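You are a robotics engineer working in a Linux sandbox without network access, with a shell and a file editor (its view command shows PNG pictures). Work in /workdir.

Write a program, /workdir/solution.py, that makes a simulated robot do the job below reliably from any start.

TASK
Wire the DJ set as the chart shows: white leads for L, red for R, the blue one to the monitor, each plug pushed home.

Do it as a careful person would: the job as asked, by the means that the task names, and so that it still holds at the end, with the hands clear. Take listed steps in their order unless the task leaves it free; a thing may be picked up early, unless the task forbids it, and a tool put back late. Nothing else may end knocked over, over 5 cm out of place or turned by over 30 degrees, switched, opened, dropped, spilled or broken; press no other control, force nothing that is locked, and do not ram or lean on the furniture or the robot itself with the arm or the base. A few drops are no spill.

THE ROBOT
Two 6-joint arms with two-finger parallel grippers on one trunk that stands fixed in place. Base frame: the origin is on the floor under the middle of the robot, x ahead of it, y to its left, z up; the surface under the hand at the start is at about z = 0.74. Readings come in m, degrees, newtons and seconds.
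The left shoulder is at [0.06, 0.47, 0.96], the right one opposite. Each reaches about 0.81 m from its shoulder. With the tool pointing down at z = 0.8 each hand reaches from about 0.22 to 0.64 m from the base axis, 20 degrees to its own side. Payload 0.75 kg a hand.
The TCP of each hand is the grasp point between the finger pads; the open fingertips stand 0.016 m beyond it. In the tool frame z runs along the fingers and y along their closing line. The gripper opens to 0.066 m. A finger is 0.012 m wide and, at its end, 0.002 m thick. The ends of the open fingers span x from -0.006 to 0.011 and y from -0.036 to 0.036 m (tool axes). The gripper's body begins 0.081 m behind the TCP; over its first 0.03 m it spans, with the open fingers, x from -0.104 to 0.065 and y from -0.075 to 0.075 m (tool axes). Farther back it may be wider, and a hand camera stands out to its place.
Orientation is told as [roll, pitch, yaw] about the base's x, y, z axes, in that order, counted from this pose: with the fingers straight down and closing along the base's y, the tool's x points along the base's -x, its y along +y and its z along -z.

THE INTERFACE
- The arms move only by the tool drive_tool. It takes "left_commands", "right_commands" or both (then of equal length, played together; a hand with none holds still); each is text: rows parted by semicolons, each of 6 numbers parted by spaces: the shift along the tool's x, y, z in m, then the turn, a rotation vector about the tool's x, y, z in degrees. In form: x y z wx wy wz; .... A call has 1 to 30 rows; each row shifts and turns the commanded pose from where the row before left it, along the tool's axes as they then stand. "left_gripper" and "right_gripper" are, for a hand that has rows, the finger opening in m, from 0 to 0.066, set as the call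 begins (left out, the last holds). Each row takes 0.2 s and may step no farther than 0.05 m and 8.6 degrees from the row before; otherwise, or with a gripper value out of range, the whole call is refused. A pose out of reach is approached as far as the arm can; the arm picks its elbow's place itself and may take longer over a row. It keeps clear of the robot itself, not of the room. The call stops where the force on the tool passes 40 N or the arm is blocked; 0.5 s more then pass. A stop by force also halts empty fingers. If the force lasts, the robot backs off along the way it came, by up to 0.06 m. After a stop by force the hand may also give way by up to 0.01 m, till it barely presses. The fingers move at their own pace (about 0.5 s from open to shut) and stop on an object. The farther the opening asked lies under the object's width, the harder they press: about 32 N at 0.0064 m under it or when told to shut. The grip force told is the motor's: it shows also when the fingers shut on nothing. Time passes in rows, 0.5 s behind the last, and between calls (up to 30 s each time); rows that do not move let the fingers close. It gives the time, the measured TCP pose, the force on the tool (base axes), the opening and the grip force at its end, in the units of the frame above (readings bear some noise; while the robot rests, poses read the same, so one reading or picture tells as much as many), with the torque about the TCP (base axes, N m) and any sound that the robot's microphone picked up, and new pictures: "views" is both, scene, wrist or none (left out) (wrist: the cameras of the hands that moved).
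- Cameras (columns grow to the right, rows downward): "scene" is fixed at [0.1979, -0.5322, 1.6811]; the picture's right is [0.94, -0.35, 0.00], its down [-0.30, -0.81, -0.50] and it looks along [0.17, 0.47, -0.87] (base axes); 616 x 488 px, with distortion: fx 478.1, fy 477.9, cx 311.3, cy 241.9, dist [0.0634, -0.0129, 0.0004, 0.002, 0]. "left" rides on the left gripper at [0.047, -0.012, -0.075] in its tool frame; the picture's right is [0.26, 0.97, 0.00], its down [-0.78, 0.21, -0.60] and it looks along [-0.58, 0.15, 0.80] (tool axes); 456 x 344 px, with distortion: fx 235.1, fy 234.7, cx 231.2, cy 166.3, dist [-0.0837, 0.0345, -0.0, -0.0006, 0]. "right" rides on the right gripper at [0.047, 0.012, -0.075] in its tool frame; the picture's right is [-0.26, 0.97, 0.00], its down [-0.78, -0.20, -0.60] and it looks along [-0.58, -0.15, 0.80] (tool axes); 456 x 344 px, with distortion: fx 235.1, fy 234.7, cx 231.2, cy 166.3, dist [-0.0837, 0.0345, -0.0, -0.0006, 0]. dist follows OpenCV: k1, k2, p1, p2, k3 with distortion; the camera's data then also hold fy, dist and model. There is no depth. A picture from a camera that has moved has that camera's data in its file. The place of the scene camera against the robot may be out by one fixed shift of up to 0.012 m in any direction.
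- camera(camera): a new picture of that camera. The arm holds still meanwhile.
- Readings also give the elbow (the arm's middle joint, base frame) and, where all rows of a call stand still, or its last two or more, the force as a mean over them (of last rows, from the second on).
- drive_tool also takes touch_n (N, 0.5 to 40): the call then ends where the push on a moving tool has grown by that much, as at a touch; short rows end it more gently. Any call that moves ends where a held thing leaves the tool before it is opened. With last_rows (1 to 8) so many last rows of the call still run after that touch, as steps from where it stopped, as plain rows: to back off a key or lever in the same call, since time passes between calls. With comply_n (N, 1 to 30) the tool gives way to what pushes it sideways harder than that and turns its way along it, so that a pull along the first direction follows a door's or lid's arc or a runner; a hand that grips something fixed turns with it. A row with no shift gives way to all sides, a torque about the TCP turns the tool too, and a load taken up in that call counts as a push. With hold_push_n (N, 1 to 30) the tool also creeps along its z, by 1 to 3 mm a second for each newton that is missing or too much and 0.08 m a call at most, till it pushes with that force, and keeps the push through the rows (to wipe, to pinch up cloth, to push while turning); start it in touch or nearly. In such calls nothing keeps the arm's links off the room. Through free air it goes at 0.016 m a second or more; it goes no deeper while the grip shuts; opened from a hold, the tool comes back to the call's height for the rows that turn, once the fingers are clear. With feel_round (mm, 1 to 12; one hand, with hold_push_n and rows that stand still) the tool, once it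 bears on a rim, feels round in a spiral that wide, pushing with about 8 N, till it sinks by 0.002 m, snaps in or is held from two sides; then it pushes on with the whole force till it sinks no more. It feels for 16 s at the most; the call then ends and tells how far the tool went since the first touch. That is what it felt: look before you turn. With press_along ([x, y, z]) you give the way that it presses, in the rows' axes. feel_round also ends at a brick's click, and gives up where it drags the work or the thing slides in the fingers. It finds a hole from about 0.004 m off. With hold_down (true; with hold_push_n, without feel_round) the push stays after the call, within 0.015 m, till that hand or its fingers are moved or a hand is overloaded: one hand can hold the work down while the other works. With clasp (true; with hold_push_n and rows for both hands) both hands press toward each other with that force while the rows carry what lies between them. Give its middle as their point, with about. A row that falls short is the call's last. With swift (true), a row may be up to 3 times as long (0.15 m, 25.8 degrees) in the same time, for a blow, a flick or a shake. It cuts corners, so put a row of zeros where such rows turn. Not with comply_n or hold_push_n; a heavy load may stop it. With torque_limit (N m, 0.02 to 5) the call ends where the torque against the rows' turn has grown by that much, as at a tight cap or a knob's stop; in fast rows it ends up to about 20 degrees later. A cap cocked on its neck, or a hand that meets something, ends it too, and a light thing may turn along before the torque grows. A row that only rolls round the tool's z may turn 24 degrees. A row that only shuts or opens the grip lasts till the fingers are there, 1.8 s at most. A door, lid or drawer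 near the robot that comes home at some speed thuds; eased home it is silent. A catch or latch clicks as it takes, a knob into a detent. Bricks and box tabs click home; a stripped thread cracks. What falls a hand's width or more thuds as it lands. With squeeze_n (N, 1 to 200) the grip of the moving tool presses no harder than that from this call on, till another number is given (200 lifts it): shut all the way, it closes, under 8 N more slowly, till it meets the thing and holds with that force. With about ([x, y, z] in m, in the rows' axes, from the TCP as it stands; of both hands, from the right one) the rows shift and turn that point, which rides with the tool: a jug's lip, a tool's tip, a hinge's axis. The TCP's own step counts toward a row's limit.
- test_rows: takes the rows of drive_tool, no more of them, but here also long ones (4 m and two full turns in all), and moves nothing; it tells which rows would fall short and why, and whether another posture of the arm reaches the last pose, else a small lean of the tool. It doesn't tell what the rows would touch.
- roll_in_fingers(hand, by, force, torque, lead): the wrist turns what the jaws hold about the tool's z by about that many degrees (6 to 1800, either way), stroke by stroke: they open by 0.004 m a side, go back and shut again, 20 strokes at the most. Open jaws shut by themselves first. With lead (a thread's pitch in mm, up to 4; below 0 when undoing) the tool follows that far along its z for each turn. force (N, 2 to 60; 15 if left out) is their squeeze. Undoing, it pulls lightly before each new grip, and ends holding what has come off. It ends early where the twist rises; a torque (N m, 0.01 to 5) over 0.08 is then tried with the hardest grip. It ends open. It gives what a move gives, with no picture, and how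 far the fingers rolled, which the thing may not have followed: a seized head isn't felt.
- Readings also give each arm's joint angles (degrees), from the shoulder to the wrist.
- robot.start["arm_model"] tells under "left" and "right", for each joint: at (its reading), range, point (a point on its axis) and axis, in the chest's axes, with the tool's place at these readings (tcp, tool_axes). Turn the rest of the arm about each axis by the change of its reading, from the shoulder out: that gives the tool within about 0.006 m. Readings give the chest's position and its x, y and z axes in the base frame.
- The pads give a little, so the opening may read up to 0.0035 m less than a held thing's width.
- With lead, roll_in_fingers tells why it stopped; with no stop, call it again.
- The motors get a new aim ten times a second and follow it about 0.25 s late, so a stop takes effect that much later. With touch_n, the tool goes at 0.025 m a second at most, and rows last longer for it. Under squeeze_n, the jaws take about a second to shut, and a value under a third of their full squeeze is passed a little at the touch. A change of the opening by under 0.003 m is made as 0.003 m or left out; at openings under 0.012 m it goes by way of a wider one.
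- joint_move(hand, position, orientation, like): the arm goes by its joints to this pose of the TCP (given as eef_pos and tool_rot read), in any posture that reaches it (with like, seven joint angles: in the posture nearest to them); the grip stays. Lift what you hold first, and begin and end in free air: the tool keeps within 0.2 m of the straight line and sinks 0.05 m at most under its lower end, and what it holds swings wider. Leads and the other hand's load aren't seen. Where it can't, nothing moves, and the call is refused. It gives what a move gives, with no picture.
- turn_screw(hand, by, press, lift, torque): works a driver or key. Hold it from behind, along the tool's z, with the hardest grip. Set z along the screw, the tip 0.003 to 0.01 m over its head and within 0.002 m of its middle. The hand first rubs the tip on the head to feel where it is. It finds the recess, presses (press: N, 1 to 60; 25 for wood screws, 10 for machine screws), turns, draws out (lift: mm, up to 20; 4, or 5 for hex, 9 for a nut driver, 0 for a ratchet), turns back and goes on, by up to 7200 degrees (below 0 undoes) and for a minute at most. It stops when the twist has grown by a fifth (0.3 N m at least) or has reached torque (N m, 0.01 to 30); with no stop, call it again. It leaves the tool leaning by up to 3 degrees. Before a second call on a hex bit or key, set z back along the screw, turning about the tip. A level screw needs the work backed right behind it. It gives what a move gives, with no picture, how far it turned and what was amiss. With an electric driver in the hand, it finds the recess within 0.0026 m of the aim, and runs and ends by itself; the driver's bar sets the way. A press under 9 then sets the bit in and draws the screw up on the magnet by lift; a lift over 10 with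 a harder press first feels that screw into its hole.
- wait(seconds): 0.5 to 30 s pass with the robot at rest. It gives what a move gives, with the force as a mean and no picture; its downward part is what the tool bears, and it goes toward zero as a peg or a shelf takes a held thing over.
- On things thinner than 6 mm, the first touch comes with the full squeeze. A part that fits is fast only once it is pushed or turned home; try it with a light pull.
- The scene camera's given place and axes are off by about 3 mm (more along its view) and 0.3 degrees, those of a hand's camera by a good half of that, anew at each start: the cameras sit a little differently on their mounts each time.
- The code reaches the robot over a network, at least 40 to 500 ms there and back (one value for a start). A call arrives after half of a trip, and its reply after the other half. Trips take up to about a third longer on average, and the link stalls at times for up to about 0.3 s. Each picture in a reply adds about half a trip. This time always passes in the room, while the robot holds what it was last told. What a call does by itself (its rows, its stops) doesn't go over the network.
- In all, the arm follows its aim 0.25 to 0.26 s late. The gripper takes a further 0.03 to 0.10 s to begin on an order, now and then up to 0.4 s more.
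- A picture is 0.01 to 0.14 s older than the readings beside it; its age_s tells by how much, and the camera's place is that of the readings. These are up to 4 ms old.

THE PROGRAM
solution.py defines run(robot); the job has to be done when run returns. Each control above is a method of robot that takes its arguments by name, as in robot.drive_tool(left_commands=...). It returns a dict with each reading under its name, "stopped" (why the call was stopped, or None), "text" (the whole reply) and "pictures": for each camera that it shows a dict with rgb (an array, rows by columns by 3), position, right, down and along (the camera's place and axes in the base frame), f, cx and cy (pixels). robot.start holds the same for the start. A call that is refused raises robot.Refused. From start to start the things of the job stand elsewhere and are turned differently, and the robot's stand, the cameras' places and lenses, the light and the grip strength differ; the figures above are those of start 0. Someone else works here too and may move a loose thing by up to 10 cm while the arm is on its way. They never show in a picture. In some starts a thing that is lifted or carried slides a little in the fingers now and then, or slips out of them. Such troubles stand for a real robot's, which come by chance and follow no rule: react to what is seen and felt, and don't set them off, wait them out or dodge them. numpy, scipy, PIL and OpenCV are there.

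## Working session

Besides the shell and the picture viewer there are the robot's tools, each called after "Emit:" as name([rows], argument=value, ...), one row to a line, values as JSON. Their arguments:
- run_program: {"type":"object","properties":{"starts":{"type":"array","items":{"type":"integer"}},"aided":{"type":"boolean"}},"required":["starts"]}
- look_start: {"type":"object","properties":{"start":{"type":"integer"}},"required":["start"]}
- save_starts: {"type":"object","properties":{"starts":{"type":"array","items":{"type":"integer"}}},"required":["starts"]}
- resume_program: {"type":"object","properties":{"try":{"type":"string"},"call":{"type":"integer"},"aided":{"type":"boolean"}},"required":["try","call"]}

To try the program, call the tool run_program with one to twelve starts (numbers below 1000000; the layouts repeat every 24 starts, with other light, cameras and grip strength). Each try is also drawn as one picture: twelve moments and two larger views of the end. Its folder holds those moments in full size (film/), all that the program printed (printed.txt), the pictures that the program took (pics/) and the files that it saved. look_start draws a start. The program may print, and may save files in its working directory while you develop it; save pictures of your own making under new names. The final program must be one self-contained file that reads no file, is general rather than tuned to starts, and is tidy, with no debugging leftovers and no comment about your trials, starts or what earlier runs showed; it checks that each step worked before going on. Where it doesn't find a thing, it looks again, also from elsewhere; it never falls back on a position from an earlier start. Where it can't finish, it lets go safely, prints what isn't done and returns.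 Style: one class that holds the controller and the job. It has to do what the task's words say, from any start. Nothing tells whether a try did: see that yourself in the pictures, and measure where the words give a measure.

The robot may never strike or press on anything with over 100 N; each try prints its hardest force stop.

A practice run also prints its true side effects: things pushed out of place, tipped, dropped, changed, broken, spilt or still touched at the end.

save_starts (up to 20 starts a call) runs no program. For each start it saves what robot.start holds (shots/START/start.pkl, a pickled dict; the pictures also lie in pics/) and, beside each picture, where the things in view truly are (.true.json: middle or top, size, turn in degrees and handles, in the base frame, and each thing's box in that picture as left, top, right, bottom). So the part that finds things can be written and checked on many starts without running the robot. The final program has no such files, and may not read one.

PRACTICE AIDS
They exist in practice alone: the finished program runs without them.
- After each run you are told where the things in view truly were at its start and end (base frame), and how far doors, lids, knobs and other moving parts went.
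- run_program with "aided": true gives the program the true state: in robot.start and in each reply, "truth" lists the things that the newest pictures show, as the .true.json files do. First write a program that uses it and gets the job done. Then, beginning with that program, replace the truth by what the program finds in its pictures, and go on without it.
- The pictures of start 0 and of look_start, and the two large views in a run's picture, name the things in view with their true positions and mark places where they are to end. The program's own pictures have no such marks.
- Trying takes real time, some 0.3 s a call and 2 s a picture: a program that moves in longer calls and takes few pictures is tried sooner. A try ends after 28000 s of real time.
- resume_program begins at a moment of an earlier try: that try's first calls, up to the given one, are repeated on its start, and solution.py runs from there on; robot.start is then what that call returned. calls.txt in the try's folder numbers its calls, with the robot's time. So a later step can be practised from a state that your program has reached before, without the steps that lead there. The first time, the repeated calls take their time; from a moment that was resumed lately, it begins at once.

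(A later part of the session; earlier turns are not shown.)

```bash
cd /workdir; cat src/15_space.py src/20_vision.py
```

```text
    # ---- Free space ----

    def socket(self, name):
        """The middle of a socket's mouth and the direction into it."""
        socket = SOCKETS[name]
        device = self.devices[socket.device]
        across = level(device.heading + np.pi / 2)
        return device.centre + across * (socket.along - DEVICES[socket.device].along), level(device.heading)

    def obstacles(self):
        """Boxes as origin, heading, low corner and high corner, with heights from the floor."""
        mixer = self.devices["mixer"].centre
        boxes = [(X * PLATFORM_EDGE, 0.0, (-1, -1, PLATFORM_TOP - 0.04), (0, 1, PLATFORM_TOP)),
                 (mixer, 0.0, (-1, TABLE_HALF, 0), (1, 1, 2)),
                 (mixer, 0.0, (0.04, -0.33, 0), (0.2, 0.33, 0.85))]
        for name, device in self.devices.items():
            half, top = DEVICES[name].half, DEVICES[name].top
            boxes.append((device.centre, device.heading, (0, -half, 0), (0.16, half, top)))
        for name in SOCKETS:
            if self.state[name] != "empty":
                mouth, inward = self.socket(name)
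                boxes.append((mouth, heading_of(inward), (-0.05, -BODY_RADIUS, mouth[2] - BODY_RADIUS),
                              (0, BODY_RADIUS, mouth[2] + BODY_RADIUS)))
        return [(origin * [1, 1, 0], turn(Z * heading), np.array(low), np.array(high))
                for origin, heading, low, high in boxes]

    def clearance(self, place, rotation, opening, boxes, load=()):
        """How near the hand and the points of its load come to the boxes, or its body to the table."""
        finger = self.finger_shape + Y * opening / 2
        points = place + np.vstack([self.hand_shape, finger, finger * [1, -1, 1], *load]) @ rotation.T
        nearest = min(points[:len(self.hand_shape), 2].min() - TABLE, 0.03)
        for origin, axes, low, high in boxes:
            middle = (place - origin) @ axes
            if norm(middle - np.clip(middle, low, high)) < 0.2:
                local = (points - origin) @ axes
                beyond = np.maximum(low - local, local - high)
                nearest = min(nearest, (norm(np.maximum(beyond, 0)) + np.minimum(beyond.max(axis=1), 0)).min())
        return nearest

    def easiest(self, side, options, opening):
        """Of options with a cost and poses, the one that leaves joints and hand most room.

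        Its ease is at most 1, and below 0 if it can't be done.
        """
        boxes, best = self.obstacles(), None

        def ease(option, room):
            return room - 2 if room < 0.33 else max(min(room, 1) - option.cost, 0.01 * room)

        for option in options:
            option.room = min(self.margin(side, *pose) for pose in option.poses) / 15
        for option in sorted(options, key=lambda o: -ease(o, o.room)):
            if best and ease(option, option.room) <= best.ease:
                break
            gap = min(self.clearance(*pose, opening, boxes) for pose in option.poses)
            option.side, option.ease = side, ease(option, min(option.room, gap / 0.011))
            if not best or option.ease > best.ease:
                best = option
        return best

    def way(self, side, place, rotation):
        """Poses that lead to this one by way of the lowest height at which nothing is near."""
        arm, boxes, start = self.arms[side], self.obstacles(), self.pose(side)
        load = [arm.held.centre + np.outer(np.linspace(CONE_END, PIN_TIP, 8), arm.held.axis)] if arm.held else []
        opening = 2 * BODY_RADIUS if arm.held else max(arm.opening, 0.04)
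        needed = min(self.clearance(*pose, opening, boxes, load) for pose in (start, (place, rotation)))
        for height in np.arange(0.815, 1.02, 0.025):
            poses = [(np.r_[p[:2], height], r) for p, r in (start, (place, rotation)) if p[2] < height]
            poses.append((place, rotation))
            if all(self.clearance(*self.forward(side, q + arm.offset), opening, boxes, load)
                   >= min(0.018, needed - 0.002) for q in self.route(side, poses, 0.025)):
                break
        return poses

    @staticmethod
    def station(side, x, y, z, heading, tilt):
        return np.array([x, y * OUTWARD[side], z]), attitude(heading * DEG * OUTWARD[side], tilt * DEG)

    def viewpoint(self, side, point, short):
        """A pose from which a hand's camera sees a point well, at least this much short of it."""
        shoulder = self.arms[side].shoulder * [1, 1, 0]
        away = point * [1, 1, 0] - shoulder
        reach = np.clip(norm(away) - short, 0.22, 0.47)
        tilt = np.clip(np.arctan2(norm(away) - reach + 0.03, 0.3) - 45 * DEG, -25 * DEG, 15 * DEG)
        return shoulder + unit(away) * reach + Z * 0.97, attitude(heading_of(away), tilt)

    def travel(self, side, place, rotation, **options):
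        """Bring a tool to a pose round all obstacles, with the other arm out of the way."""
        other = OTHER[side]
        rest = self.station(other, *SURVEYS[0][0])
        if norm(self.pose(other)[0] - rest[0]) > 0.03:
            self.move({other: self.way(other, *rest)})
        self.move({side: self.way(side, place, rotation)}, 0.028 if self.arms[side].held else 0.04, **options)

    # ---- Pictures ----

    def view(self, side):
        """The newest picture of a hand camera, as layers: three colours, brightness, visibility."""
        arm, picture = self.arms[side], self.reply["pictures"][side]
        axes = Rotation.from_matrix(np.column_stack([picture[k] for k in ("right", "down", "along")]))
        rotation = axes.as_matrix() @ arm.mount[1].T
        q = self.inverse(side, picture["position"] - rotation @ arm.mount[0], rotation, self.joints(side))
        view = Record(side=side, q=q, dist=picture["dist"], focal=np.array([picture["f"], picture["fy"]]),
                      middle=np.array([picture["cx"], picture["cy"]]))
        self.place_camera(view)
        rgb = picture["rgb"].astype(np.float32)
        lit = rgb[::4, ::4].reshape(-1, 3)
        lit = lit[lit[:, 1] >= np.percentile(lit[:, 1], 60)] + 1
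        red, green, blue = cv2.split(rgb / np.median(lit / lit[:, 1:2], axis=0))
        view.layers = np.dstack([np.minimum(np.minimum(red, green), blue), red - np.maximum(green, blue),
                                 blue - red, np.maximum(np.maximum(red, green), blue), np.ones_like(red)])
        place, rotation = view.tool
        for sense in (1, -1):
            self.hide(view, place + (FINGER + Y * self.reply[side + "_opening"] / 2) * [1, sense, 1] @ rotation.T)
        return view

    def hide(self, view, corners):
        """Mark what lies behind the hull of these corners as not seen."""
        seen = np.ascontiguousarray(view.layers[..., SEEN])
        cv2.fillConvexPoly(seen, cv2.convexHull(self.project(view, corners).astype(np.int32)), 0)
        view.layers[..., SEEN] = seen

    def hide_plug(self, view, centre, axis, bare=True):
        """Mark what lies behind a plug, and behind its pin if that is bare, as not seen."""
        spokes = np.array([turn(axis * k * np.pi / 4) @ unit(np.cross(axis, Z)) for k in range(8)])
        for *ends, radius in ((CONE_END, BODY_HALF, BODY_RADIUS), (BODY_HALF, PIN_TIP, PIN_RADIUS))[:1 + bare]:
            self.hide(view, np.vstack([centre + axis * end + spokes * (radius + 0.0008) for end in ends]))

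    def place_camera(self, view):
        arm = self.arms[view.side]
        place, rotation = view.tool = self.forward(view.side, view.q + arm.offset)
        view.place = place + rotation @ (arm.mount[0] + arm.mount_shift)
        view.axes = rotation @ turn(arm.mount_turn) @ arm.mount[1]

    @staticmethod
    def project(view, points):
        local = (points - view.place).astype(np.float32) @ view.axes.astype(np.float32)
        depth = np.maximum(local[..., 2], 1e-3)
        x, y = np.clip(local[..., 0] / depth, -4, 4), np.clip(local[..., 1] / depth, -4, 4)
        k1, k2, p1, p2 = view.dist[:4]
        square = np.minimum(x * x + y * y, 2.5)
        gain = 1 + square * (k1 + square * k2) + 2 * (p1 * y + p2 * x)
        return np.stack([(x * gain + p2 * square) * view.focal[0] + view.middle[0],
                         (y * gain + p1 * square) * view.focal[1] + view.middle[1]], -1).astype(np.float32)

    def sample(self, view, points):
        """The layers where these points appear; all zero outside the picture."""
        pixels = self.project(view, points).reshape(-1, 2)
        count = len(pixels)
        pixels = np.pad(pixels, ((0, 256 - count % 256), (0, 0))).reshape(-1, 256, 2)
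        values = cv2.remap(view.layers, pixels, None, cv2.INTER_LINEAR).reshape(-1, 5)
        return values[:count].reshape(points.shape[:-1] + (5,))

    def fit_edges(self, views, outline, start, prior, spans):
        """Fit a model's outline to the edges in pictures; its parameters and the share of edges met.

        outline(parameters, eye) gives points, their tangents, the directions in which their layer
        falls, their layers and whether the fall may also be a rise.  prior gives scaled residuals.
        """
        x, steps = np.array(start, float), np.linspace(-1, 1, 25)
        for span in spans:
            planes, weights, visible = [], [], []
            for view in views:
                points, tangents, falls, layers, either = outline(x, view.place)
                across = unit(np.cross(tangents, points - view.place))
                across *= np.sign(np.sum(across * falls, axis=1))[:, None]
                pixel = norm(points - view.place) / view.focal[0]
                reach = np.maximum(span, 2.5 * pixel)
                probes = points[:, None] + (across * reach[:, None])[:, None] * steps[:, None]
                gap = (across * 0.8 * pixel[:, None])[:, None]
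                inner, outer = self.sample(view, probes - gap), self.sample(view, probes + gap)
                index = np.arange(len(points))
                fall = (inner - outer)[index, :, layers]
                fall = np.where(either[:, None], np.abs(fall), fall)
                fall /= (inner + outer)[:, :, BRIGHT].mean(axis=1, keepdims=True) / 2 + 15
                clear = np.minimum(inner, outer)[..., SEEN] > 0.99
                fall *= clear
                best = np.clip(np.argmax(fall * (1 - 0.5 * steps**2), axis=1), 1, len(steps) - 2)
                around = np.abs(steps - steps[best, None]) * reach[:, None] < 1.3 * pixel[:, None]
                peak = np.maximum(fall - 0.6 * fall[index, best, None], 0) * around + 1e-9 * around
                found = points + across * (reach * (peak @ steps) / peak.sum(axis=1))[:, None]
                planes.append(unit(np.cross(tangents, found - view.place)))
                visible.append(clear[:, len(steps) // 2])
                weights.append(np.clip((fall[index, best] - 0.03) / 0.15, 0, 1) * visible[-1])
            weights, visible = np.concatenate(weights), np.concatenate(visible)

            def misses(p):
                return np.concatenate([np.sum(plane * unit(outline(p, view.place)[0] - view.place), axis=1)
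                                       * view.focal[0] for view, plane in zip(views, planes)])

            miss, bias = misses(x), prior(x)
            nudges = np.eye(len(x)) * 1e-5
            slope = np.array([misses(x + n) - miss for n in nudges]).T / 1e-5
            pull = np.array([prior(x + n) - bias for n in nudges]).T / 1e-5
            change = np.zeros(len(x))
            for scale in (4.0, 2.0, 1.0, 0.7, 0.7):
                trust = weights / (1 + ((miss + slope @ change) / scale)**2)**2
                change = -np.linalg.solve((slope.T * trust) @ slope + pull.T @ pull,
                                          (slope.T * trust) @ miss + pull.T @ bias)
            x += change
        met = (np.abs(miss + slope @ change) < 1.0) & (weights > 0.3)
        return x, met.sum() / max(visible.sum(), 0.5 * len(visible))

    # ---- Sockets in pictures ----

    def ring_contrast(self, view, centres, heading=0.0):
        """For each colour, how clearly a socket's ring stands round each of these centres."""
        angles = np.arange(12) * 30 * DEG
        spokes = np.outer(np.cos(angles), level(heading + np.pi / 2)) + np.outer(np.sin(angles), Z)
        inner, ring, outer = (self.sample(view, centres[:, None] + spokes * r) for r in (0.0062, 0.0105, 0.0152))
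        contrast = (ring - np.maximum(inner, outer))[..., :3] / (ring[..., BRIGHT, None] + 15)
        seen = ring[..., SEEN] > 0.99
        contrast = np.sort(np.where(seen[..., None], contrast, 0.1), axis=1)
        return contrast[:, :8].mean(axis=1) * (seen.sum(axis=1) >= 7)[:, None]

    def fit_ring(self, views, colour, centre, heading, spread=(0.05, 0.05, 0.05, 10 * DEG)):
        """The centre and heading of a socket's ring and the share of its edges that were met."""
        angles = np.tile(np.arange(32) * np.pi / 16, 2)
        radii, senses = np.repeat([RING_INNER, RING_OUTER], 32), np.repeat([-1, 1], 32)

        def outline(p, _):
            across = level(p[3] + np.pi / 2)
            spokes = np.outer(np.cos(angles), across) + np.outer(np.sin(angles), Z)
            return (p[:3] + spokes * radii[:, None], np.cross(level(p[3]), spokes), spokes * senses[:, None],
                    np.full(64, COLOURS.index(colour)), np.zeros(64, bool))

        start = np.r_[centre, heading]
        x, share = self.fit_edges(views, outline, start, lambda p: (p - start) / spread, (0.003, 0.002, 0.001))
        return Record(colour=colour, centre=x[:3], heading=x[3], share=share)

    def find_rings(self, view, grid, headings=(0.0,)):
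        """All socket rings that a picture shows near the points of a grid."""
        grid = grid.reshape(-1, 3)
        grid = grid[(norm(grid - view.place) < 0.42) & (unit(grid - view.place)[:, 0] > 0.4)]
        top, hole = self.sample(view, grid + Z * 0.0105), self.sample(view, grid + Z * 0.0062)
        grid = grid[(top - hole)[:, :3].max(axis=1) > 0.1 * (top[:, BRIGHT] + 15)]
        contrast, rings = np.stack([self.ring_contrast(view, grid, h) for h in headings], axis=1), []
        while len(grid) and contrast.max() > 0.1:
            best, heading, colour = np.unravel_index(contrast.argmax(), contrast.shape)
            ring = self.fit_ring([view], COLOURS[colour], grid[best], headings[heading])
            if ring.share > 0.6 and abs(ring.centre[2] - grid[best, 2]) < 0.03:
                rings.append(ring)
            contrast[norm(np.cross(grid - view.place, unit(grid[best] - view.place))) < 0.016] = 0
        return rings

    def foot_heading(self, name, views):
        """The heading of a socket's device, from the line where its dark face stands on the table."""
        socket, headings = SOCKETS[name], np.arange(-45, 46) * DEG
        device = DEVICES[socket.device]
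        line = lattice(np.arange(-10, 11) * 0.001, np.linspace(-0.9, 0.9, 25) * device.half, [0.0])[:, :, 0]
        line[..., 1] += device.along - socket.along
        foot = np.array([line @ turn(Z * h).T for h in headings]) + np.r_[self.socket(name)[0][:2], TABLE]
        score = np.zeros(len(headings))
        for view in views:
            sight = unit(foot - view.place)
            step = unit(Z - sight * sight[..., 2:]) * norm(foot - view.place)[..., None] * 1.2 / view.focal[0]
            table, face = self.sample(view, foot - step), self.sample(view, foot + step)
            fall = (table - face)[..., BRIGHT] / (table[..., BRIGHT] + 15) * (np.minimum(table, face)[..., SEEN] > 0.99)
            score += np.clip(fall, -0.1, 0.35).mean(axis=2).max(axis=1)**3
        return headings[score.argmax()]

    def search(self, name, views, reach, headings):
        """Look for a socket this far round its known place and note where it is; the views that show it."""
        socket, mouth, steps = SOCKETS[name], self.socket(name)[0], np.arange(-reach, reach, 0.002)
        grid = mouth + lattice(steps, steps, [0.0]).reshape(-1, 3)
        for other, twin in SOCKETS.items():
            if other != name and twin.colour == socket.colour:
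                grid = grid[norm(grid - mouth) < 0.9 * norm(grid - self.socket(other)[0])]
        found = [(view, self.seen_at(view, self.sighting(view, ring.centre), mouth[2]), ring.share)
                 for view in views for ring in self.find_rings(view, grid, headings)
                 if ring.colour == socket.colour and abs(ring.centre[2] - mouth[2]) < 0.014]
        if found:
            best = max(found, key=lambda f: f[2] - norm(f[1] - f[0].place) - 2 * norm(f[1] - mouth))[1]
            self.devices[socket.device].centre += best - mouth
        return [view for view, centre, _ in found if norm(centre - best) < 0.012]

    def locate(self, name, views):
        """Find in wide views where a socket's device stands and how it is turned; False if it isn't seen."""
        showing = self.search(name, views, 0.12, np.arange(-3, 4) * 13 * DEG)
        if showing:
            device, mouth = self.devices[SOCKETS[name].device], self.socket(name)[0]
            device.heading = self.foot_heading(name, [view for view in views if norm(view.place - mouth) < 0.42])
            device.centre += mouth - self.socket(name)[0]
        return bool(showing) and self.refine(name, showing, 0.001)

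    def refine(self, name, views, rise=0.004):
        """Fit a socket's ring, which may be this much higher, and note where it is; False if it doesn't fit."""
        mouth, inward = self.socket(name)
        ring = self.fit_ring(views, SOCKETS[name].colour, mouth, heading_of(inward), (0.01, 0.01, rise, 0.001))
        if ring.share > 0.5:
            self.devices[SOCKETS[name].device].centre += ring.centre - mouth
        return ring.share > 0.5

    # ---- Plugs in pictures ----

    @staticmethod
    def plug_outline(centre, axis, eye, colour, bare=True):
        """The outline of a plug for fit_edges, with its pin if that is bare."""
        side = unit(np.cross(axis, eye - centre))
        top = np.cross(side, axis)
        behind = np.sign((centre - eye) @ axis)
        tint, parts = COLOURS.index(colour), []
        body, cone, pin = np.linspace(-0.015, 0.015, 11), np.array([-0.026, -0.024, -0.022]), np.linspace(0.026, 0.041, 5)
        for sense in (side, -side):
            for along, radius, fall, layer, either in (
                    (body, BODY_RADIUS, sense, tint, False),
                    (cone, 0.0028 + 0.16 * (cone - CONE_END), -sense, BRIGHT, False),
                    (pin, PIN_RADIUS, sense, BRIGHT, True)):
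                parts.append((np.outer(along, axis) + np.outer(radius, sense), axis, fall, layer, either))
        neck = 0.0043 if (centre - axis * BODY_HALF - eye) @ axis > 0 else BODY_RADIUS - 0.0003
        for along, radius, degrees, fall, layer, either in (
                (BODY_HALF - 0.0003, behind * (BODY_RADIUS - 0.0003), (-40, -20, 0, 20, 40), axis, tint, False),
                (-BODY_HALF, neck, (-30, -15, 0, 15, 30), -axis, BRIGHT, False),
                (CONE_END, 0.0026, (-25, 0, 25), axis, BRIGHT, False)):
            angles = np.array(degrees) * DEG
            spokes = np.outer(np.cos(angles), top) + np.outer(np.sin(angles), side)
            tangents = side + np.outer(np.tan(angles), -top) * (np.sign(radius) * 0.8)
            parts.append((along * axis + radius * spokes, tangents, fall, layer, either))
        ball = (PIN_TIP - PIN_RADIUS) * axis
        ahead = unit(np.cross(eye - centre - ball, side))
        angles = np.array([-40, -20, 0, 20, 40]) * DEG
        spokes = np.outer(np.cos(angles), ahead) + np.outer(np.sin(angles), side)
        parts.append((ball + PIN_RADIUS * spokes, np.cross(spokes, eye - centre - ball), spokes, BRIGHT, True))
        parts = [part for part in parts if bare or not part[4]]
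        points, tangents, falls = (np.vstack([np.broadcast_to(part[k], part[0].shape) for part in parts])
                                   for k in range(3))
        counts = [len(part[0]) for part in parts]
        return (centre + points, tangents, falls, *(np.repeat([part[k] for part in parts], counts) for k in (3, 4)))

    def plug_likeness(self, view, colour, centres, axes):
        """How much the picture looks like a plug of this colour at each of these poses."""
        side = unit(np.cross(axes, view.place - centres))
        top = np.cross(side, axes)
        spots = np.array([(t, s, 0) for t in (-13, -7, 0, 7, 14) for s in (-4.4, 4.4)]
                         + [(t, s, 0) for t in (-13, -4, 4, 13) for s in (-9.3, 9.3)]
                         + [(-22, 0, 3), (-25, 0, 3), (24, 0, 0), (31, 0, 0), (38, 0, 0)]
                         + [(-32, s, 2) for s in (-1.5, 0, 1.5)]) / 1000
        values = self.sample(view, centres[:, None] + spots @ np.stack([axes, side, top], axis=1))
        tint, bright, seen = values[..., COLOURS.index(colour)], values[..., BRIGHT], values[..., SEEN] > 0.99
        body = np.sort(tint[:, :10], axis=1)[:, 1:8].mean(axis=1)
        flank = np.sort(tint[:, 10:18], axis=1)[:, 2:7].mean(axis=1)
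        glow = bright[:, :10].mean(axis=1) + 15
        pin = np.median(tint[:, 20:23], axis=1)
        stands_out = np.minimum(body - flank, body - pin) / glow
        dark_cone = 1 - (bright[:, 18:20].mean(axis=1) + 15) / glow
        cord = (tint[:, 23:].max(axis=1) - np.maximum(pin, tint[:, 18:20].mean(axis=1))) / glow * seen[:, 24]
        likeness = np.minimum(stands_out, 0.35) + 0.3 * stands_out + 0.6 * dark_cone + 0.4 * np.clip(cord, -0.3, 0.5)
        return likeness * (stands_out > 0.08) * seen[:, :10].all(axis=1) * seen[:, 18:21].all(axis=1)

    def fit_plug(self, view, colour, centre, axis, up=Z, spread=(0.02, 0.02, 0.003, 20 * DEG, 4 * DEG), bare=True):
        """The pose of a plug near the given one and the share of its edges that were met.

        The spread is that of its shifts along, across and up, of its turn and of its pitch.
        """
        across = unit(np.cross(up, axis))
        frame = np.array([axis, across, np.cross(axis, across)])

        def pose(p):
            return centre + p[:3] @ frame, unit(axis + p[3:] @ frame[1:])

        x, share = self.fit_edges([view], lambda p, eye: self.plug_outline(*pose(p), eye, colour, bare),
                                  np.zeros(5), lambda p: p / spread, (0.004, 0.002, 0.001))
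        return Record(colour=colour, centre=pose(x)[0], axis=pose(x)[1], share=share, view=view)

    def table_map(self, view, grid):
        """How strongly each colour stands out on a grid of 1.5 mm over the table."""
        flat = self.sample(view, grid)
        known = (flat[..., SEEN] > 0.99) & (unit(view.place - grid)[..., 2] > 0.4)
        white = np.where(known, flat[..., 0], np.median(flat[..., 0][known]) if known.any() else 0)
        white = cv2.GaussianBlur(white.clip(0, 255).astype(np.uint8), (0, 0), 1.0)
        flat[..., 0] -= np.maximum(cv2.morphologyEx(white, cv2.MORPH_OPEN, np.ones((17, 17))), cv2.medianBlur(white, 35))
        return flat[..., :3] / (flat[..., BRIGHT, None] + 15) * known[..., None]

    def clutter(self, view, grid):
        """How surely a cord or a plug lies on each cell of such a grid, from 0 to 1."""
        return np.clip((self.table_map(view, grid).max(axis=2) - 0.13) / 0.1, 0, 1)

    def find_plugs(self, view, colours=COLOURS):
        """All plugs that a picture shows lying on the table."""
        grid = lattice(np.arange(0.12, 0.62, 0.0015), view.place[1] + np.arange(-0.36, 0.36, 0.0015),
                       [TABLE + BODY_RADIUS])[:, :, 0]
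        tints = self.table_map(view, grid)
        for name, device in self.devices.items():
            local = (grid - device.centre) @ turn(Z * device.heading)
            tints[(local[..., 0] > -0.004) & (np.abs(local[..., 1]) < DEVICES[name].half + 0.01)] = 0
        headings, shifts = (g.ravel() for g in np.meshgrid(np.arange(0, 360, 10) * DEG, np.arange(-6, 7) * 0.0025))
        axes, plugs = np.column_stack([np.cos(headings), np.sin(headings), 0 * headings]), []
        for colour in colours:
            thick = cv2.erode(tints[..., COLOURS.index(colour)], cv2.getStructuringElement(cv2.MORPH_ELLIPSE, (7, 7)))
            thick = cv2.GaussianBlur(thick, (0, 0), 1.2)
            for _ in range(30):
                cell = np.unravel_index(thick.argmax(), thick.shape)
                if thick[cell] < (0.08 if colour == "white" else 0.18):
                    break
                thick[norm(grid - grid[cell]) < 0.009] = 0
                centres = grid[cell] + axes * shifts[:, None]
                likeness = self.plug_likeness(view, colour, centres, axes)
                best = likeness.argmax()
                if likeness[best] < 0.45:
                    continue
                opposite = np.argmax(likeness * (axes @ axes[best] < -0.9))
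                fits = [self.fit_plug(view, colour, centres[k], axes[k])
                        for k in {best, opposite} if likeness[k] > likeness[best] - 0.25]
                for fit in fits:
                    fit.likeness = self.plug_likeness(view, colour, fit.centre[None], fit.axis[None])[0]
                plug = max(fits, key=lambda fit: fit.share + fit.likeness)
                if plug.share > 0.45 and plug.likeness > 0.45 and not any(
                        norm(plug.centre - p.centre) < 0.01 for p in plugs):
                    plugs.append(plug)
                    offset = grid - plug.centre
                    thick[(np.abs(offset @ plug.axis) < 0.022) & (norm(np.cross(offset, plug.axis)) < 0.007)] = 0
        return plugs
```

```bash
cd /workdir; cat src/40_track.py src/50_pick.py
```

```text
    # ---- Keeping track of the plugs ----

    def tour(self, stations, sides=SIDES):
        """Views from these stations; the right hand starts from the last, so the hands stay apart."""
        views = []
        for pair in zip(stations, stations[::-1]):
            goals = {side: self.station(side, *station) for side, station in zip(SIDES, pair) if side in sides}
            self.move({side: self.way(side, *goal) if self.devices else [goal] for side, goal in goals.items()},
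                      opening=0.066, look=True)
            views += [self.view(side) for side in goals]
        return views

    def look_at(self, point, short):
        """A view of a point by the nearer hand."""
        side = min(SIDES, key=lambda s: norm(point - self.arms[s].shoulder))
        self.travel(side, *self.viewpoint(side, point, short), opening=0.066, look=True)
        return self.view(side)

    def loose(self):
        """The plugs that are in no socket."""
        return [plug for plug in self.plugs if self.state.get(plug.socket, "empty") == "empty"]

    def plugs_on_table(self, views, colours):
        """The plugs that these views show on the table, each from its best view."""
        taken = [self.socket(name)[0] - self.socket(name)[1] * BODY_HALF
                 for name in SOCKETS if self.state[name] != "empty"]
        taken += [self.in_hand(side)[0] for side in SIDES if self.arms[side].held]
        found = []
        for view in views:
            for plug in self.find_plugs(view, colours):
                sight = unit(plug.centre - view.place)
                plug.worth = plug.share + min(plug.likeness, 1.0) - 0.4 * norm(plug.centre - view.place)
                if plug.worth > 1.15 and all(norm(np.cross(centre - view.place, sight)) > 0.012 for centre in taken):
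                    found.append(plug)
        plugs = []
        for plug in sorted(found, key=lambda p: -p.worth):
            if not any(p.colour == plug.colour and norm(p.centre - plug.centre) < 0.012 for p in plugs):
                plugs.append(plug)
        return plugs

    def note(self, views, colours=COLOURS):
        """Match the plugs in these views to the known ones, so that each keeps its identity."""
        found, held = self.plugs_on_table(views, colours), [arm.held.plug for arm in self.arms.values() if arm.held]
        known = [p for p in self.loose() if p.colour in colours and not any(p is h for h in held)]
        cost = np.full((len(known), len(found) + len(known)), 9.0)
        for row, plug in enumerate(known):
            in_view = plug.centre is not None and any(
                self.sample(view, plug.centre + np.outer([-0.03, 0, 0.03], plug.axis))[:, SEEN].min() > 0.99
                and unit(view.place - plug.centre)[2] > 0.6 for view in views)
            cost[row, len(found) + row] = 0.1 if in_view else 0.02
            plug.seen &= not in_view
            for column, other in enumerate(found):
                gap = 0.1 if plug.centre is None else (norm(plug.centre - other.centre)
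                                                       + 0.015 * norm(plug.axis - other.axis))
                if other.colour == plug.colour and self.within_lead(plug, other.centre, 0.04):
                    sure = np.clip((other.worth - 1.4) / 0.25, 0, 1)
                    cost[row, column] = min(gap, 0.03 + 0.25 * gap) * (4 - 3 * sure) - 0.2 * sure
        for row, column in zip(*linear_sum_assignment(cost)):
            if column < len(found):
                known[row].centre, known[row].axis, known[row].seen = found[column].centre, found[column].axis, True

    def within_lead(self, plug, place, slack):
        """Whether a plug can lie at this place, given where its other end is plugged in."""
        if plug.socket is None or self.state[MATE[plug.socket]] == "empty":
            return True
        mouth, inward = self.socket(MATE[plug.socket])
        return norm(place - mouth + inward * BODY_HALF) < LEAD_LENGTH + slack

    def survey(self, thorough):
        """Look the table over, and again from elsewhere while a plug is missing that is needed next."""
        def missing():
            return [plug for plug in self.loose() if not plug.seen and (thorough or plug.socket)]

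        self.overview = []
        for stations, short in zip(SURVEYS, (0.12, 0.03, 0.22)):
            self.overview += self.tour(stations)
            self.note(self.overview)
            for plug in missing()[:3]:
                if plug.centre is not None and not plug.seen:
                    self.overview.append(self.look_at(plug.centre, short))
                    self.note(self.overview, [plug.colour])
            if not missing():
                break

    def find_devices(self, views):
        """Locate the lost devices by an empty socket, in these views or else in new ones."""
        for title, device in self.devices.items():
            names = [name for name in SOCKETS if SOCKETS[name].device == title and self.state[name] == "empty"]
            for short in (None, 0.22, 0.3, 0.16):
                if names and device.lost:
                    views = views + [self.look_at(device.centre, short)] if short else views
                    device.lost = not any(self.locate(name, views) for name in names)

    # ---- Picking up and laying down ----

    def in_hand(self, side):
        """The middle and the axis of the held plug in the base frame."""
        held, (place, rotation) = self.arms[side].held, self.pose(side)
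        return place + rotation @ held.centre, rotation @ held.axis

    @staticmethod
    def grasp(plug, tilt, roll, along=GRIP_AT):
        """The pose in which the shut pads lie on a plug and the fingertips on the table."""
        rotation = attitude(heading_of(plug.axis), tilt, roll)
        rise = turn(level(heading_of(plug.axis)) * roll) @ Z
        tips = np.vstack([(FINGER[:4] + Y * BODY_RADIUS) * [1, sense, 1] for sense in (1, -1)])
        place = plug.centre + plug.axis * along - rotation @ PAD
        place = place + rise * (TABLE - place[2] - (tips @ rotation[2]).min()) / rise[2]
        return Record(place=place, rotation=rotation, rise=rise, tilt=tilt, roll=roll,
                      hover=place + rise * 0.065 - plug.axis * 0.02)

    def plan_grasp(self, side, plug, tilts, most_roll):
        """The easiest grasp; a roll makes it shallow."""
        options = [self.grasp(plug, tilt, roll * DEG)
                   for tilt in tilts for roll in range(-most_roll, most_roll + 1, 5)]
        for option in options:
            option.cost = abs(option.roll) / (70 * DEG)
            option.poses = [(place, option.rotation)
                            for place in (option.place, option.place + option.rise * 0.03, option.hover)]
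        return self.easiest(side, options, 0.026)

    def free_spot(self, view, plug):
        """Where along a plug, and how wide, the fingers find least in their way; whether a cord lies ahead."""
        steps = np.arange(-34, 35) * 0.0015
        local = lattice(steps, steps, [0.0])[:, :, 0]
        clutter = self.clutter(view, plug.centre - Z * 0.002 + local @ turn(Z * heading_of(plug.axis)).T)
        along, aside = local[..., 0], np.abs(local[..., 1])

        liked = ((GRIP_AT, 0.026), (0.001, 0.02), (-0.011, 0.02), (0.009, 0.026))[plug.misgrips % 4]

        def trouble(option):
            swept = (np.abs(along - option[0]) < 0.009) & (aside > 0.0095) & (aside < option[1] / 2 + 0.005)
            return clutter[swept].mean() + (8 + 12 * plug.misgrips) * np.abs(np.subtract(option, liked)).sum()

        spot, opening = min(itertools.product(np.arange(-0.011, 0.01, 0.002), (0.02, 0.026)), key=trouble)
        ahead = (along > spot) & (along < PIN_TIP + 0.003) & (aside > 0.0095) & (aside < 0.014)
        return spot, opening, clutter[ahead].mean() > 0.06

    def pick(self, side, plug, tilt, most_roll):
        """Take a plug off the table and measure it in the fingers."""
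        grasp, expected = self.plan_grasp(side, plug, [tilt], most_roll), Record(**vars(plug))
        self.travel(side, grasp.hover, grasp.rotation, opening=0.04, look=True)
        view, plug.seen = self.view(side), False
        self.note([view], [plug.colour])
        grasp = self.plan_grasp(side, plug, [tilt], most_roll)
        if (not plug.seen or norm(plug.centre - expected.centre) > 0.03 or plug.axis @ expected.axis < 0.8
                or grasp.ease < -1.8):
            raise RuntimeError("a %s plug is not where it was" % plug.colour)
        spot, opening, covered = self.free_spot(view, plug)
        grasp = self.grasp(plug, tilt, grasp.roll, spot)
        self.move({side: [(grasp.place + grasp.rise * 0.024, grasp.rotation)]}, 0.015, opening=opening, look=True)
        near = self.fit_plug(self.view(side), plug.colour, plug.centre, plug.axis)
        if near.share > 0.6:
            plug.centre, plug.axis = near.centre, near.axis
        grasp = self.grasp(plug, tilt, grasp.roll, spot)
        poses, sink = [(grasp.place + grasp.rise * 0.016, grasp.rotation)], 0.002
        for _ in range(3):
            self.feel(side, poses + [(grasp.place - Z * sink, grasp.rotation)], 0.005)
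            short = self.pose(side)[0][2] - grasp.place[2]
            if short < 0.0012 + 0.008 * abs(grasp.roll):
                break
            poses, sink = [], sink + 0.002
        self.grip(side, 0.0)
        place, rotation = self.pose(side)
        if self.reply[side + "_opening"] > 0.0148:
            self.feel(side, [(place + grasp.rise * 0.012 - plug.axis * 0.02, rotation)], 0.004)
        if abs(self.reply[side + "_opening"] - 0.0126) > 0.0022:
            plug.misgrips, plug.seen = plug.misgrips + 1, False
            self.release(side)
            raise RuntimeError("the fingers did not shut on a %s plug alone" % plug.colour)
        self.arms[side].held = Record(plug=plug, centre=(plug.centre - place) @ rotation * [1, 0, 1],
                                      axis=unit(plug.axis @ rotation * [1, 0, 1]))
        back = level(heading_of(plug.axis)) * -0.05 * covered
        poses = [(place + back + grasp.rise * 0.004, rotation)] if covered else []
        self.move({side: poses + [(place + back + grasp.rise * 0.055, rotation)]}, 0.015, look=True)
        self.measure_held(self.view(side))

    def measure_held(self, view):
        """Measure the held plug, which may have slid, and hide it in the view."""
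        held, (place, rotation) = self.arms[view.side].held, view.tool
        best = None
        for slide, pitch in itertools.product((0, -0.005, 0.005, -0.011, 0.011), (0, -10, 10)):
            axis = rotation @ turn(Y * pitch * DEG) @ held.axis
            fit = self.fit_plug(view, held.plug.colour, place + rotation @ held.centre + axis * slide, axis,
                                -rotation[:, 2], (0.005, 0.001, 0.001, 2 * DEG, 4 * DEG))
            if not best or fit.share > best.share + 0.08:
                best = fit
            if best.share > 0.7:
                break
        if best.share > 0.45:
            held.centre, held.axis = (best.centre - place) @ rotation, best.axis @ rotation
        self.hide_plug(view, place + rotation @ held.centre, rotation @ held.axis)
        return best.share > 0.45

    @staticmethod
    def holding(held, centre, heading, roll):
        """The tool's pose that puts the held plug level at this place and heading."""
        swing = np.cross(held.axis, -X)
        rotation = attitude(heading, 0.0, roll) @ turn(swing * np.arccos(-held.axis[0]) / max(norm(swing), 1e-9))
        return centre - rotation @ held.centre, rotation

    def lay_down(self, side, name=None):
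        """Lay the held plug on a free spot of the table, from which it can be taken to the named socket."""
        held, (start, axis) = self.arms[side].held, self.in_hand(side)
        mixer = self.devices["mixer"].centre
        spots = []
        for x, y, degrees in itertools.product(np.arange(0.29, mixer[0] - 0.09, 0.03),
                                               np.arange(-0.45, 0.46, 0.04), range(-90, 91, 45)):
            spot = Record(centre=np.array([x, mixer[1] + y, TABLE + BODY_RADIUS]), axis=level(degrees * DEG))
            spot.cost = norm(spot.centre - start) + 0.06 * norm(spot.axis - axis)
            if self.within_lead(held.plug, spot.centre, -0.06):
                spots.append(spot)
        grid = lattice(np.arange(0.22, 0.6, 0.0015), mixer[1] + np.arange(-0.52, 0.52, 0.0015), [TABLE + 0.003])[:, :, 0]
        clutter = grid[np.max([self.clutter(view, grid) for view in self.overview], axis=0) > 0.5]
        for spot in spots:
            spot.cost += min((norm(clutter - spot.centre - spot.axis * 0.008) < 0.032).sum() / 300, 0.6)
        best = None
        for spot in sorted(spots, key=lambda s: s.cost):
            options = [Record(cost=abs(roll) / 60, poses=[self.holding(held, spot.centre, heading_of(spot.axis), roll * DEG)])
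                       for roll in (0, -10, 10)]
            option = self.easiest(side, options, 0.026)
            if option.ease > 0 and name:
                option.ease = min(self.plan(spot, name).ease, 0.6)
            if not best or option.ease - spot.cost > best.ease - best.spot.cost:
                option.spot, best = spot, option
            if best.ease - best.spot.cost >= (0.6 if name else 1.0) - spot.cost:
                break
        place, rotation = best.poses[0]
        self.travel(side, place + Z * 0.02, rotation)
        self.feel(side, [(place + Z * 0.001, rotation)], 0.005)
        held.plug.centre, held.plug.axis, held.plug.seen = best.spot.centre, best.spot.axis, False
        self.release(side)

    def release(self, side):
        """Open the fingers and draw them up and off the plug."""
        self.arms[side].held = None
        self.grip(side, 0.026)
        place, rotation = self.pose(side)
        rise = unit(Z - rotation[:, 1] * rotation[2, 1])
        back = rotation[:, 0] * [1, 1, 0] * 0.012
        self.move({side: [(place + rise * 0.02, rotation), (place + rise * 0.05 + back, rotation)]}, 0.012)
```

```bash
cd /workdir; cat src/60_insert.py src/70_job.py
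```

```text
    # ---- Plugging in ----

    def at_socket(self, held, name, gap, roll):
        """The tool's pose that holds a plug on a socket's axis, with this gap between tip and face."""
        mouth, inward = self.socket(name)
        return self.holding(held, mouth - inward * (gap + PIN_TIP), heading_of(inward), roll)

    def plan_push(self, side, held, name):
        """The easiest roll for pushing a held plug home."""
        options = [Record(roll=roll * DEG, cost=abs(roll) / 160,
                          poses=[self.at_socket(held, name, gap, roll * DEG) for gap in (HOME, 0.025)])
                   for roll in range(-35, 36, 7)]
        state, self.state[name] = self.state[name], "empty"
        best = self.easiest(side, options, 0.02)
        self.state[name] = state
        return best

    @staticmethod
    def usual_hold(tilt, along=GRIP_AT):
        """How a plug lies in fingers that have this tilt to it."""
        axis = np.array([-np.cos(tilt), 0.0, np.sin(tilt)])
        return Record(centre=PAD - axis * along, axis=axis)

    def tip_offset(self, side, name):
        """The gap between the held plug's tip and a socket's face, and the tip's miss of its axis."""
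        (centre, axis), (mouth, inward) = self.in_hand(side), self.socket(name)
        offset = centre + axis * PIN_TIP - mouth
        return -offset @ inward, offset - inward * (offset @ inward)

    def line_up(self, side, name):
        """Bring the held plug's tip before a socket, by sight; the roll that was chosen.

        The first looks are from a little aside, so that the ring shows between the fingers.
        """
        held, device = self.arms[side].held, self.devices[SOCKETS[name].device]
        place, rotation = self.at_socket(held, name, 0.07, self.plan_push(side, held, name).roll)
        self.travel(side, place + rotation @ Y * -0.011 * OUTWARD[side], rotation, look=True)
        views = [self.view(side)]
        self.measure_held(views[0])
        if not (self.search(name, views, 0.016, [device.heading]) and self.refine(name, views)):
            device.lost = True
            raise RuntimeError("the socket %s is not seen" % name)
        plan = self.plan_push(side, held, name)
        if plan.ease < -1.85:
            raise RuntimeError("this grip does not reach %s" % name)
        for gap, aside in ((0.03, 0.007), (0.012, 0.0)):
            place, rotation = self.at_socket(held, name, gap, plan.roll)
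            place = place + rotation @ (np.cross(Y, held.axis) * 0.7 - Y * OUTWARD[side]) * aside
            self.move({side: [(place - level(device.heading) * 0.008, rotation), (place, rotation)]}, 0.008, look=True)
            views.append(self.view(side))
            self.measure_held(views[-1])
            if not self.refine(name, views):
                raise RuntimeError("the socket %s was lost from sight" % name)
        return plan.roll

    def push(self, side, name, roll, force):
        """Push along a socket's axis: each joint is bent by just the share of the force that it bears."""
        arm, inward = self.arms[side], self.socket(name)[1]
        place, rotation = self.at_socket(arm.held, name, self.tip_offset(side, name)[0] - 0.004, roll)
        q, load = self.solve(side, place, rotation), force * (inward - 0.03 * Z)
        jacobian = self.forward(side, q + arm.offset, True)
        bend = jacobian.T @ np.r_[load, np.cross(rotation @ arm.held.centre, load)] / STIFFNESS
        sliding = np.clip(np.linalg.solve(jacobian, np.r_[inward, 0, 0, 0]) / 0.5, -1, 1)
        sag, play = self.slack(side, q)
        command = q + sag + play * sliding + bend
        self.send({side: list(np.linspace(arm.command, command, 3)[1:]) + [command]})

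    def press(self, side, name, roll, goal, force, most):
        """Push on, harder whenever the plug sticks; the force with which its gap got under goal, or None."""
        gap = self.tip_offset(side, name)[0]
        while gap > goal:
            if force > most or self.snapped or self.reply["stopped"] or self.reply[side + "_opening"] < 0.002:
                return None
            self.push(side, name, roll, force)
            before, gap = gap, self.tip_offset(side, name)[0]
            force += 4 * (before - gap < 0.0015)
        return force

    def ease_off(self, side, **options):
        q = self.joints(side)
        self.send({side: list(np.linspace(self.arms[side].command, q + self.slack(side, q)[0], 3)[1:])}, **options)

    def enter(self, side, name, roll):
        """Put the pin into the hole before it; False if it only meets the face.

        Pictures tell a socket's direction better than its distance, so a touch corrects the latter.
        """
        held, device = self.arms[side].held, self.devices[SOCKETS[name].device]
        self.snapped = False
        for aside, up in ((0, 0), (0, 0), (0, 2), (0, -4), (2, 2), (-4, 0)):
            device.centre += (level(device.heading + np.pi / 2) * aside + Z * up) / 1000
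            for gaps in ([0.005], [0.012, 0.005], [0.012, 0.005]):
                self.move({side: [self.at_socket(held, name, gap, roll) for gap in gaps]}, 0.003)
                if norm(self.tip_offset(side, name)[1]) < 0.001:
                    break
            self.feel(side, [self.at_socket(held, name, -0.003, roll)], 0.002)
            if self.press(side, name, roll, -0.009, 0, 4) is not None:
                return True
            touch = self.tip_offset(side, name)[0] + 0.001
            self.move({side: [self.at_socket(held, name, touch + 0.012, roll)]}, 0.005, look=True)
            view = self.view(side)
            self.measure_held(view)
            sight = self.socket(name)[0] - view.place
            device.centre -= sight * touch / (sight @ level(device.heading))
        return False

    def push_home(self, side, name, roll):
        """Push the held plug until it snaps or slides in the fingers, and follow a device that gives way."""
        held, device = self.arms[side].held, self.devices[SOCKETS[name].device]
        stood, lay, force = device.centre.copy(), held.centre, 0
        for _ in range(8):
            force = self.press(side, name, roll, HOME - 0.004, force, 32)
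            self.ease_off(side, look=True)
            self.measure_held(self.view(side))
            beyond = HOME - self.tip_offset(side, name)[0]
            if beyond > 0.003:
                device.centre += level(device.heading) * (beyond + 0.004 * (not self.snapped))
            if self.snapped or force is None or norm(held.centre - lay) > 0.008 or norm(device.centre - stood) > 0.05:
                break
        device.lost |= norm(device.centre - stood) > 0.005

    def plug_in(self, side, name):
        """Plug the held plug into a socket and let go of it."""
        for _ in range(2):
            roll = self.line_up(side, name)
            if self.enter(side, name, roll):
                self.push_home(side, name, roll)
                if self.snapped or self.tip_offset(side, name)[0] < -0.015 or self.reply[side + "_opening"] < 0.01:
                    self.state[name] = "home" if self.snapped else "in"
                    return self.release(side)
                self.move({side: [self.at_socket(self.arms[side].held, name, 0.03, roll)]}, 0.005)
                break
        self.devices[SOCKETS[name].device].lost = True
        raise RuntimeError("the pin did not go into %s" % name)

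    # ---- Checking ----

    def inspect(self, name, view):
        """The gap of the plug that a view shows in a socket, or None."""
        (mouth, inward), colour = self.socket(name), SOCKETS[name].colour
        fits = [self.fit_plug(view, colour, mouth - inward * (gap + PIN_TIP), inward, Z,
                              (0.005, 0.003, 0.001, 3 * DEG, 2 * DEG), False) for gap in HOME + np.arange(-1, 5) * 0.005]
        plug = max(fits, key=lambda fit: fit.share)
        if plug.share < 0.5:
            return None
        self.hide_plug(view, plug.centre, plug.axis, False)
        if not self.refine(name, [view], 0.001):
            return None
        lines = np.column_stack([inward, unit(plug.centre - view.place)])
        return np.linalg.lstsq(lines, self.socket(name)[0] - view.place, rcond=None)[0][0] - PIN_TIP

    def check(self, name):
        """Look how a plug sits in its socket, and push it home from behind unless it is."""
        self.checks[name] += 1
        plug = next(plug for plug in self.plugs if plug.socket == name)
        holds = [self.usual_hold(degrees * DEG, SHOVE_AT) for degrees in (20, 28, 36)]
        plan, held = max(((self.plan_push(side, held, name), held) for held in holds for side in SIDES),
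                         key=lambda pair: pair[0].ease)
        side, inward, gap = plan.side, self.socket(name)[1], None
        for back, aside, up in ((0.015, 0.0, 0.04), (0.0, 0.012, 0.07), (0.04, -0.012, 0.04)):
            place, rotation = self.at_socket(held, name, HOME + back, plan.roll)
            self.travel(side, place + np.cross(Z, inward) * aside + Z * up, rotation, opening=0.05, look=True)
            gap = self.inspect(name, self.view(side))
            if gap is not None:
                break
            if self.search(name, [self.view(side)], 0.01, [heading_of(inward)]):
                self.state[name], plug.seen = "empty", False
                plug.centre, plug.axis = np.r_[(self.socket(name)[0] - inward * 0.05)[:2], TABLE + BODY_RADIUS], inward
                raise RuntimeError("the plug has come out of %s" % name)
        if self.state[name] == "home" and (gap is None or gap < HOME + 0.003):
            self.state[name] = "checked"
            return
        gap = HOME + 0.012 if gap is None else gap
        place, rotation = self.at_socket(held, name, gap, plan.roll)
        self.move({side: [(place + Z * 0.03, rotation)]}, 0.015, opening=0.024)
        self.feel(side, [(place + Z * 0.01, rotation), (place, rotation)], 0.005)
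        self.grip(side, 0.0)
        self.arms[side].held, held.plug, self.snapped = held, plug, False
        self.press(side, name, plan.roll, HOME - 0.016, 0, 30)
        self.ease_off(side)
        self.state[name] = "home" if self.snapped or gap < HOME + 0.002 else "in"
        self.release(side)

    # ---- The job ----

    def prepare(self):
        """Calibrate the arms and find the devices and the plugs."""
        views = self.tour(CALIBRATION_TOUR)
        for stations in SURVEYS:
            self.overview = self.tour(stations)
            views += self.overview
            if self.calibrate(views):
                self.note(views)
                self.find_devices(views)
                return True
        raise RuntimeError("the row of devices was not found")

    def plan(self, plug, name, sides=SIDES):
        """The arm and tilt with which a plug is most easily both taken and pushed home."""
        plans = []
        for side, degrees in itertools.product(sides, (12, 18, 24, 30, 36)):
            grasp = self.plan_grasp(side, plug, [degrees * DEG], 20)
            if grasp.ease > 0:
                grasp.ease = min(grasp.ease, self.plan_push(side, self.usual_hold(grasp.tilt), name).ease)
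                grasp.ease *= 1 - abs(degrees - 22) / 80 if grasp.ease > 0 else 1
            plans.append(grasp)
        return max(plans, key=lambda plan: plan.ease)

    def rivals(self, plug):
        """The plugs that may be at the other end of a loose lead."""
        return [p for p in self.plugs if p.colour == plug.colour and p is not plug and p.socket is None]

    def choose(self):
        """The next plug, its socket and the plan: open leads first, then from the devices outward."""
        tasks, middle = [], self.devices["mixer"].centre[1]
        taken = [plug.socket for plug in self.plugs]
        for plug in self.loose():
            if plug.seen and plug.socket:
                tasks.append((1.0, plug, plug.socket, SIDES))
            elif plug.seen:
                end = np.sign(plug.centre[1] - middle)
                sides = SIDES if len(self.rivals(plug)) == 1 else [s for s in SIDES if OUTWARD[s] == end]
                for outer, inner in CHART:
                    if SOCKETS[outer].colour == plug.colour and outer not in taken:
                        long, facing = abs(SOCKETS[outer].along) > 0.3, SOCKETS[outer].along * end > 0
                        worth = plug.centre[0] + 0.1 * (middle - plug.centre[1]) * -end - 0.3 * long
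                        if facing or long:
                            tasks.append((worth - 0.05 * (not facing), plug, outer if facing else inner, sides))
        best = None
        for worth, plug, name, sides in sorted(tasks, key=lambda task: -task[0]):
            if best and worth + 0.1 < best.worth:
                break
            plan = self.plan(plug, name, sides)
            plan.plug, plan.name = plug, name
            plan.worth = worth + (0.1 * plan.ease if plan.ease > 0 else -0.1) - 0.12 * plug.tries
            if not best or plan.worth > best.worth:
                best = plan
        return best

    def relay(self, plug, name):
        """Bring a plug that can't go straight to its socket to a better place on the table."""
        tilts = np.array([0, 10, 20, 30, 40]) * DEG
        grasp = max((self.plan_grasp(side, plug, tilts, 35) for side in SIDES), key=lambda g: g.ease)
        if grasp.ease < -1.9:
            raise RuntimeError("a %s plug is out of reach" % plug.colour)
        self.pick(grasp.side, plug, grasp.tilt, 35)
        self.lay_down(grasp.side, name)

    def other_end(self, side, plug):
        """Draw the held plug's lead along the table and return the plug that follows."""
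        rivals, mixer, other = self.rivals(plug), self.devices["mixer"].centre, OTHER[side]
        if len(rivals) == 1:
            rivals[0].seen = False
            return rivals[0]
        before = [p.centre for p in rivals if p.centre is not None]
        end = np.array([np.clip(self.in_hand(side)[0][0], 0.3, mixer[0] - 0.13), mixer[1] + OUTWARD[side] * 0.53, 0.81])
        options = [Record(cost=abs(degrees - 75) / 200 + abs(roll) / 200,
                          poses=[self.holding(self.arms[side].held, end, degrees * DEG * OUTWARD[side], roll * DEG)])
                   for degrees in (30, 45, 60, 75) for roll in (-20, 0, 20)]
        self.travel(side, *self.easiest(side, options, 0.014).poses[0])
        for ahead, short in ((0.0, 0.14), (-0.07, 0.05), (0.07, 0.08), (0.0, 0.25)):
            point = end + X * ahead - Y * OUTWARD[side] * (LEAD_LENGTH - 0.01)
            self.move({other: self.way(other, *self.viewpoint(other, point, short))}, opening=0.066, look=True)
            self.note([self.view(other)], [plug.colour])
            self.check_grip(side)
            drawn = [p for p in rivals if p.seen and all(norm(p.centre - was) > 0.025 for was in before)
                     and -0.07 < norm(p.centre - end) - LEAD_LENGTH < 0.03 and p.axis @ unit(p.centre - end) > 0.3]
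            if len(drawn) == 1:
                return drawn[0]
        raise RuntimeError("the other end of a %s lead was not made out" % plug.colour)

    def connect(self, plan):
        """Take a plug to its socket and mark its lead's other plug for the matching one."""
        plug, side = plan.plug, plan.side
        plug.tries += 1
        if plan.ease < 0:
            return self.relay(plug, plan.name)
        self.pick(side, plug, plan.tilt, 20)
        if not plug.socket:
            self.other_end(side, plug).socket, plug.socket = MATE[plan.name], plan.name
        if self.plan_push(side, self.arms[side].held, plan.name).ease < -1.8:
            return self.lay_down(side, plan.name)
        self.plug_in(side, plan.name)

    def next_plan(self):
        """The next plug's plan, after looking round unless the open leads' plugs have just been seen."""
        self.find_devices([])
        awaited = [plug for plug in self.loose() if plug.socket]
        if any(plug.tries for plug in self.plugs) and not (awaited and all(plug.seen for plug in awaited)):
            self.survey(False)
        plan = self.choose()
        if not plan:
            self.survey(True)
        return plan or self.choose()

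    def step(self):
        """Do the next piece of the job; False if none is left."""
        unsure = [name for name, state in self.state.items() if state in ("in", "home") and self.checks[name] < 4]
        urgent = [name for name in unsure if self.state[name] == "in"]
        loose = [plug for plug in self.loose() if plug.tries < 10]
        if urgent or unsure and not loose:
            self.check((urgent or unsure)[0])
        elif loose:
            plan = self.next_plan()
            if not plan:
                for plug in loose:
                    plug.tries += 4
                raise RuntimeError("no plug is found to go on with")
            self.connect(plan)
        return bool(unsure or loose)

    def let_go(self):
        """Lay down whatever is held, or note where it fell, and steady an arm that was stopped."""
        for side, arm in self.arms.items():
            if arm.held and self.reply[side + "_opening"] < 0.004:
                centre, axis = self.in_hand(side)
                plug, arm.held = arm.held.plug, None
                plug.centre, plug.axis, plug.seen = np.r_[centre[:2], TABLE + BODY_RADIUS], axis, False
            if arm.adrift:
                place, rotation = self.pose(side)
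                if place[2] < 0.86:
                    self.move({side: [(place + Z * 0.04 - X * 0.02, rotation)]}, 0.012)
                self.anchor(side)
            if arm.held:
                self.lay_down(side, arm.held.plug.socket)

    def withdraw(self):
        self.tour(SURVEYS[0][:1])
        return True

    def attempt(self, action):
        """The result of an action begun with free hands, or None after a setback."""
        try:
            self.let_go()
            return action()
        except (RuntimeError, self.robot.Refused) as setback:
            print("Setback:", setback)
            return None

    def wire(self):
        """Do the job, take the hands away and print what isn't done."""
        if self.attempt(self.prepare) or self.attempt(self.prepare):
            for _ in range(80):
                if self.attempt(self.step) is False:
                    break
        if not any(self.attempt(self.withdraw) for _ in range(3)):
            for side in SIDES:
                self.grip(side, 0.03)
        undone = [name for name, state in self.state.items() if state not in ("home", "checked")]
        print("Not done: " + ", ".join(undone) if undone else "All plugs are home.")


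def run(robot):
    Wiring(robot).wire()
```

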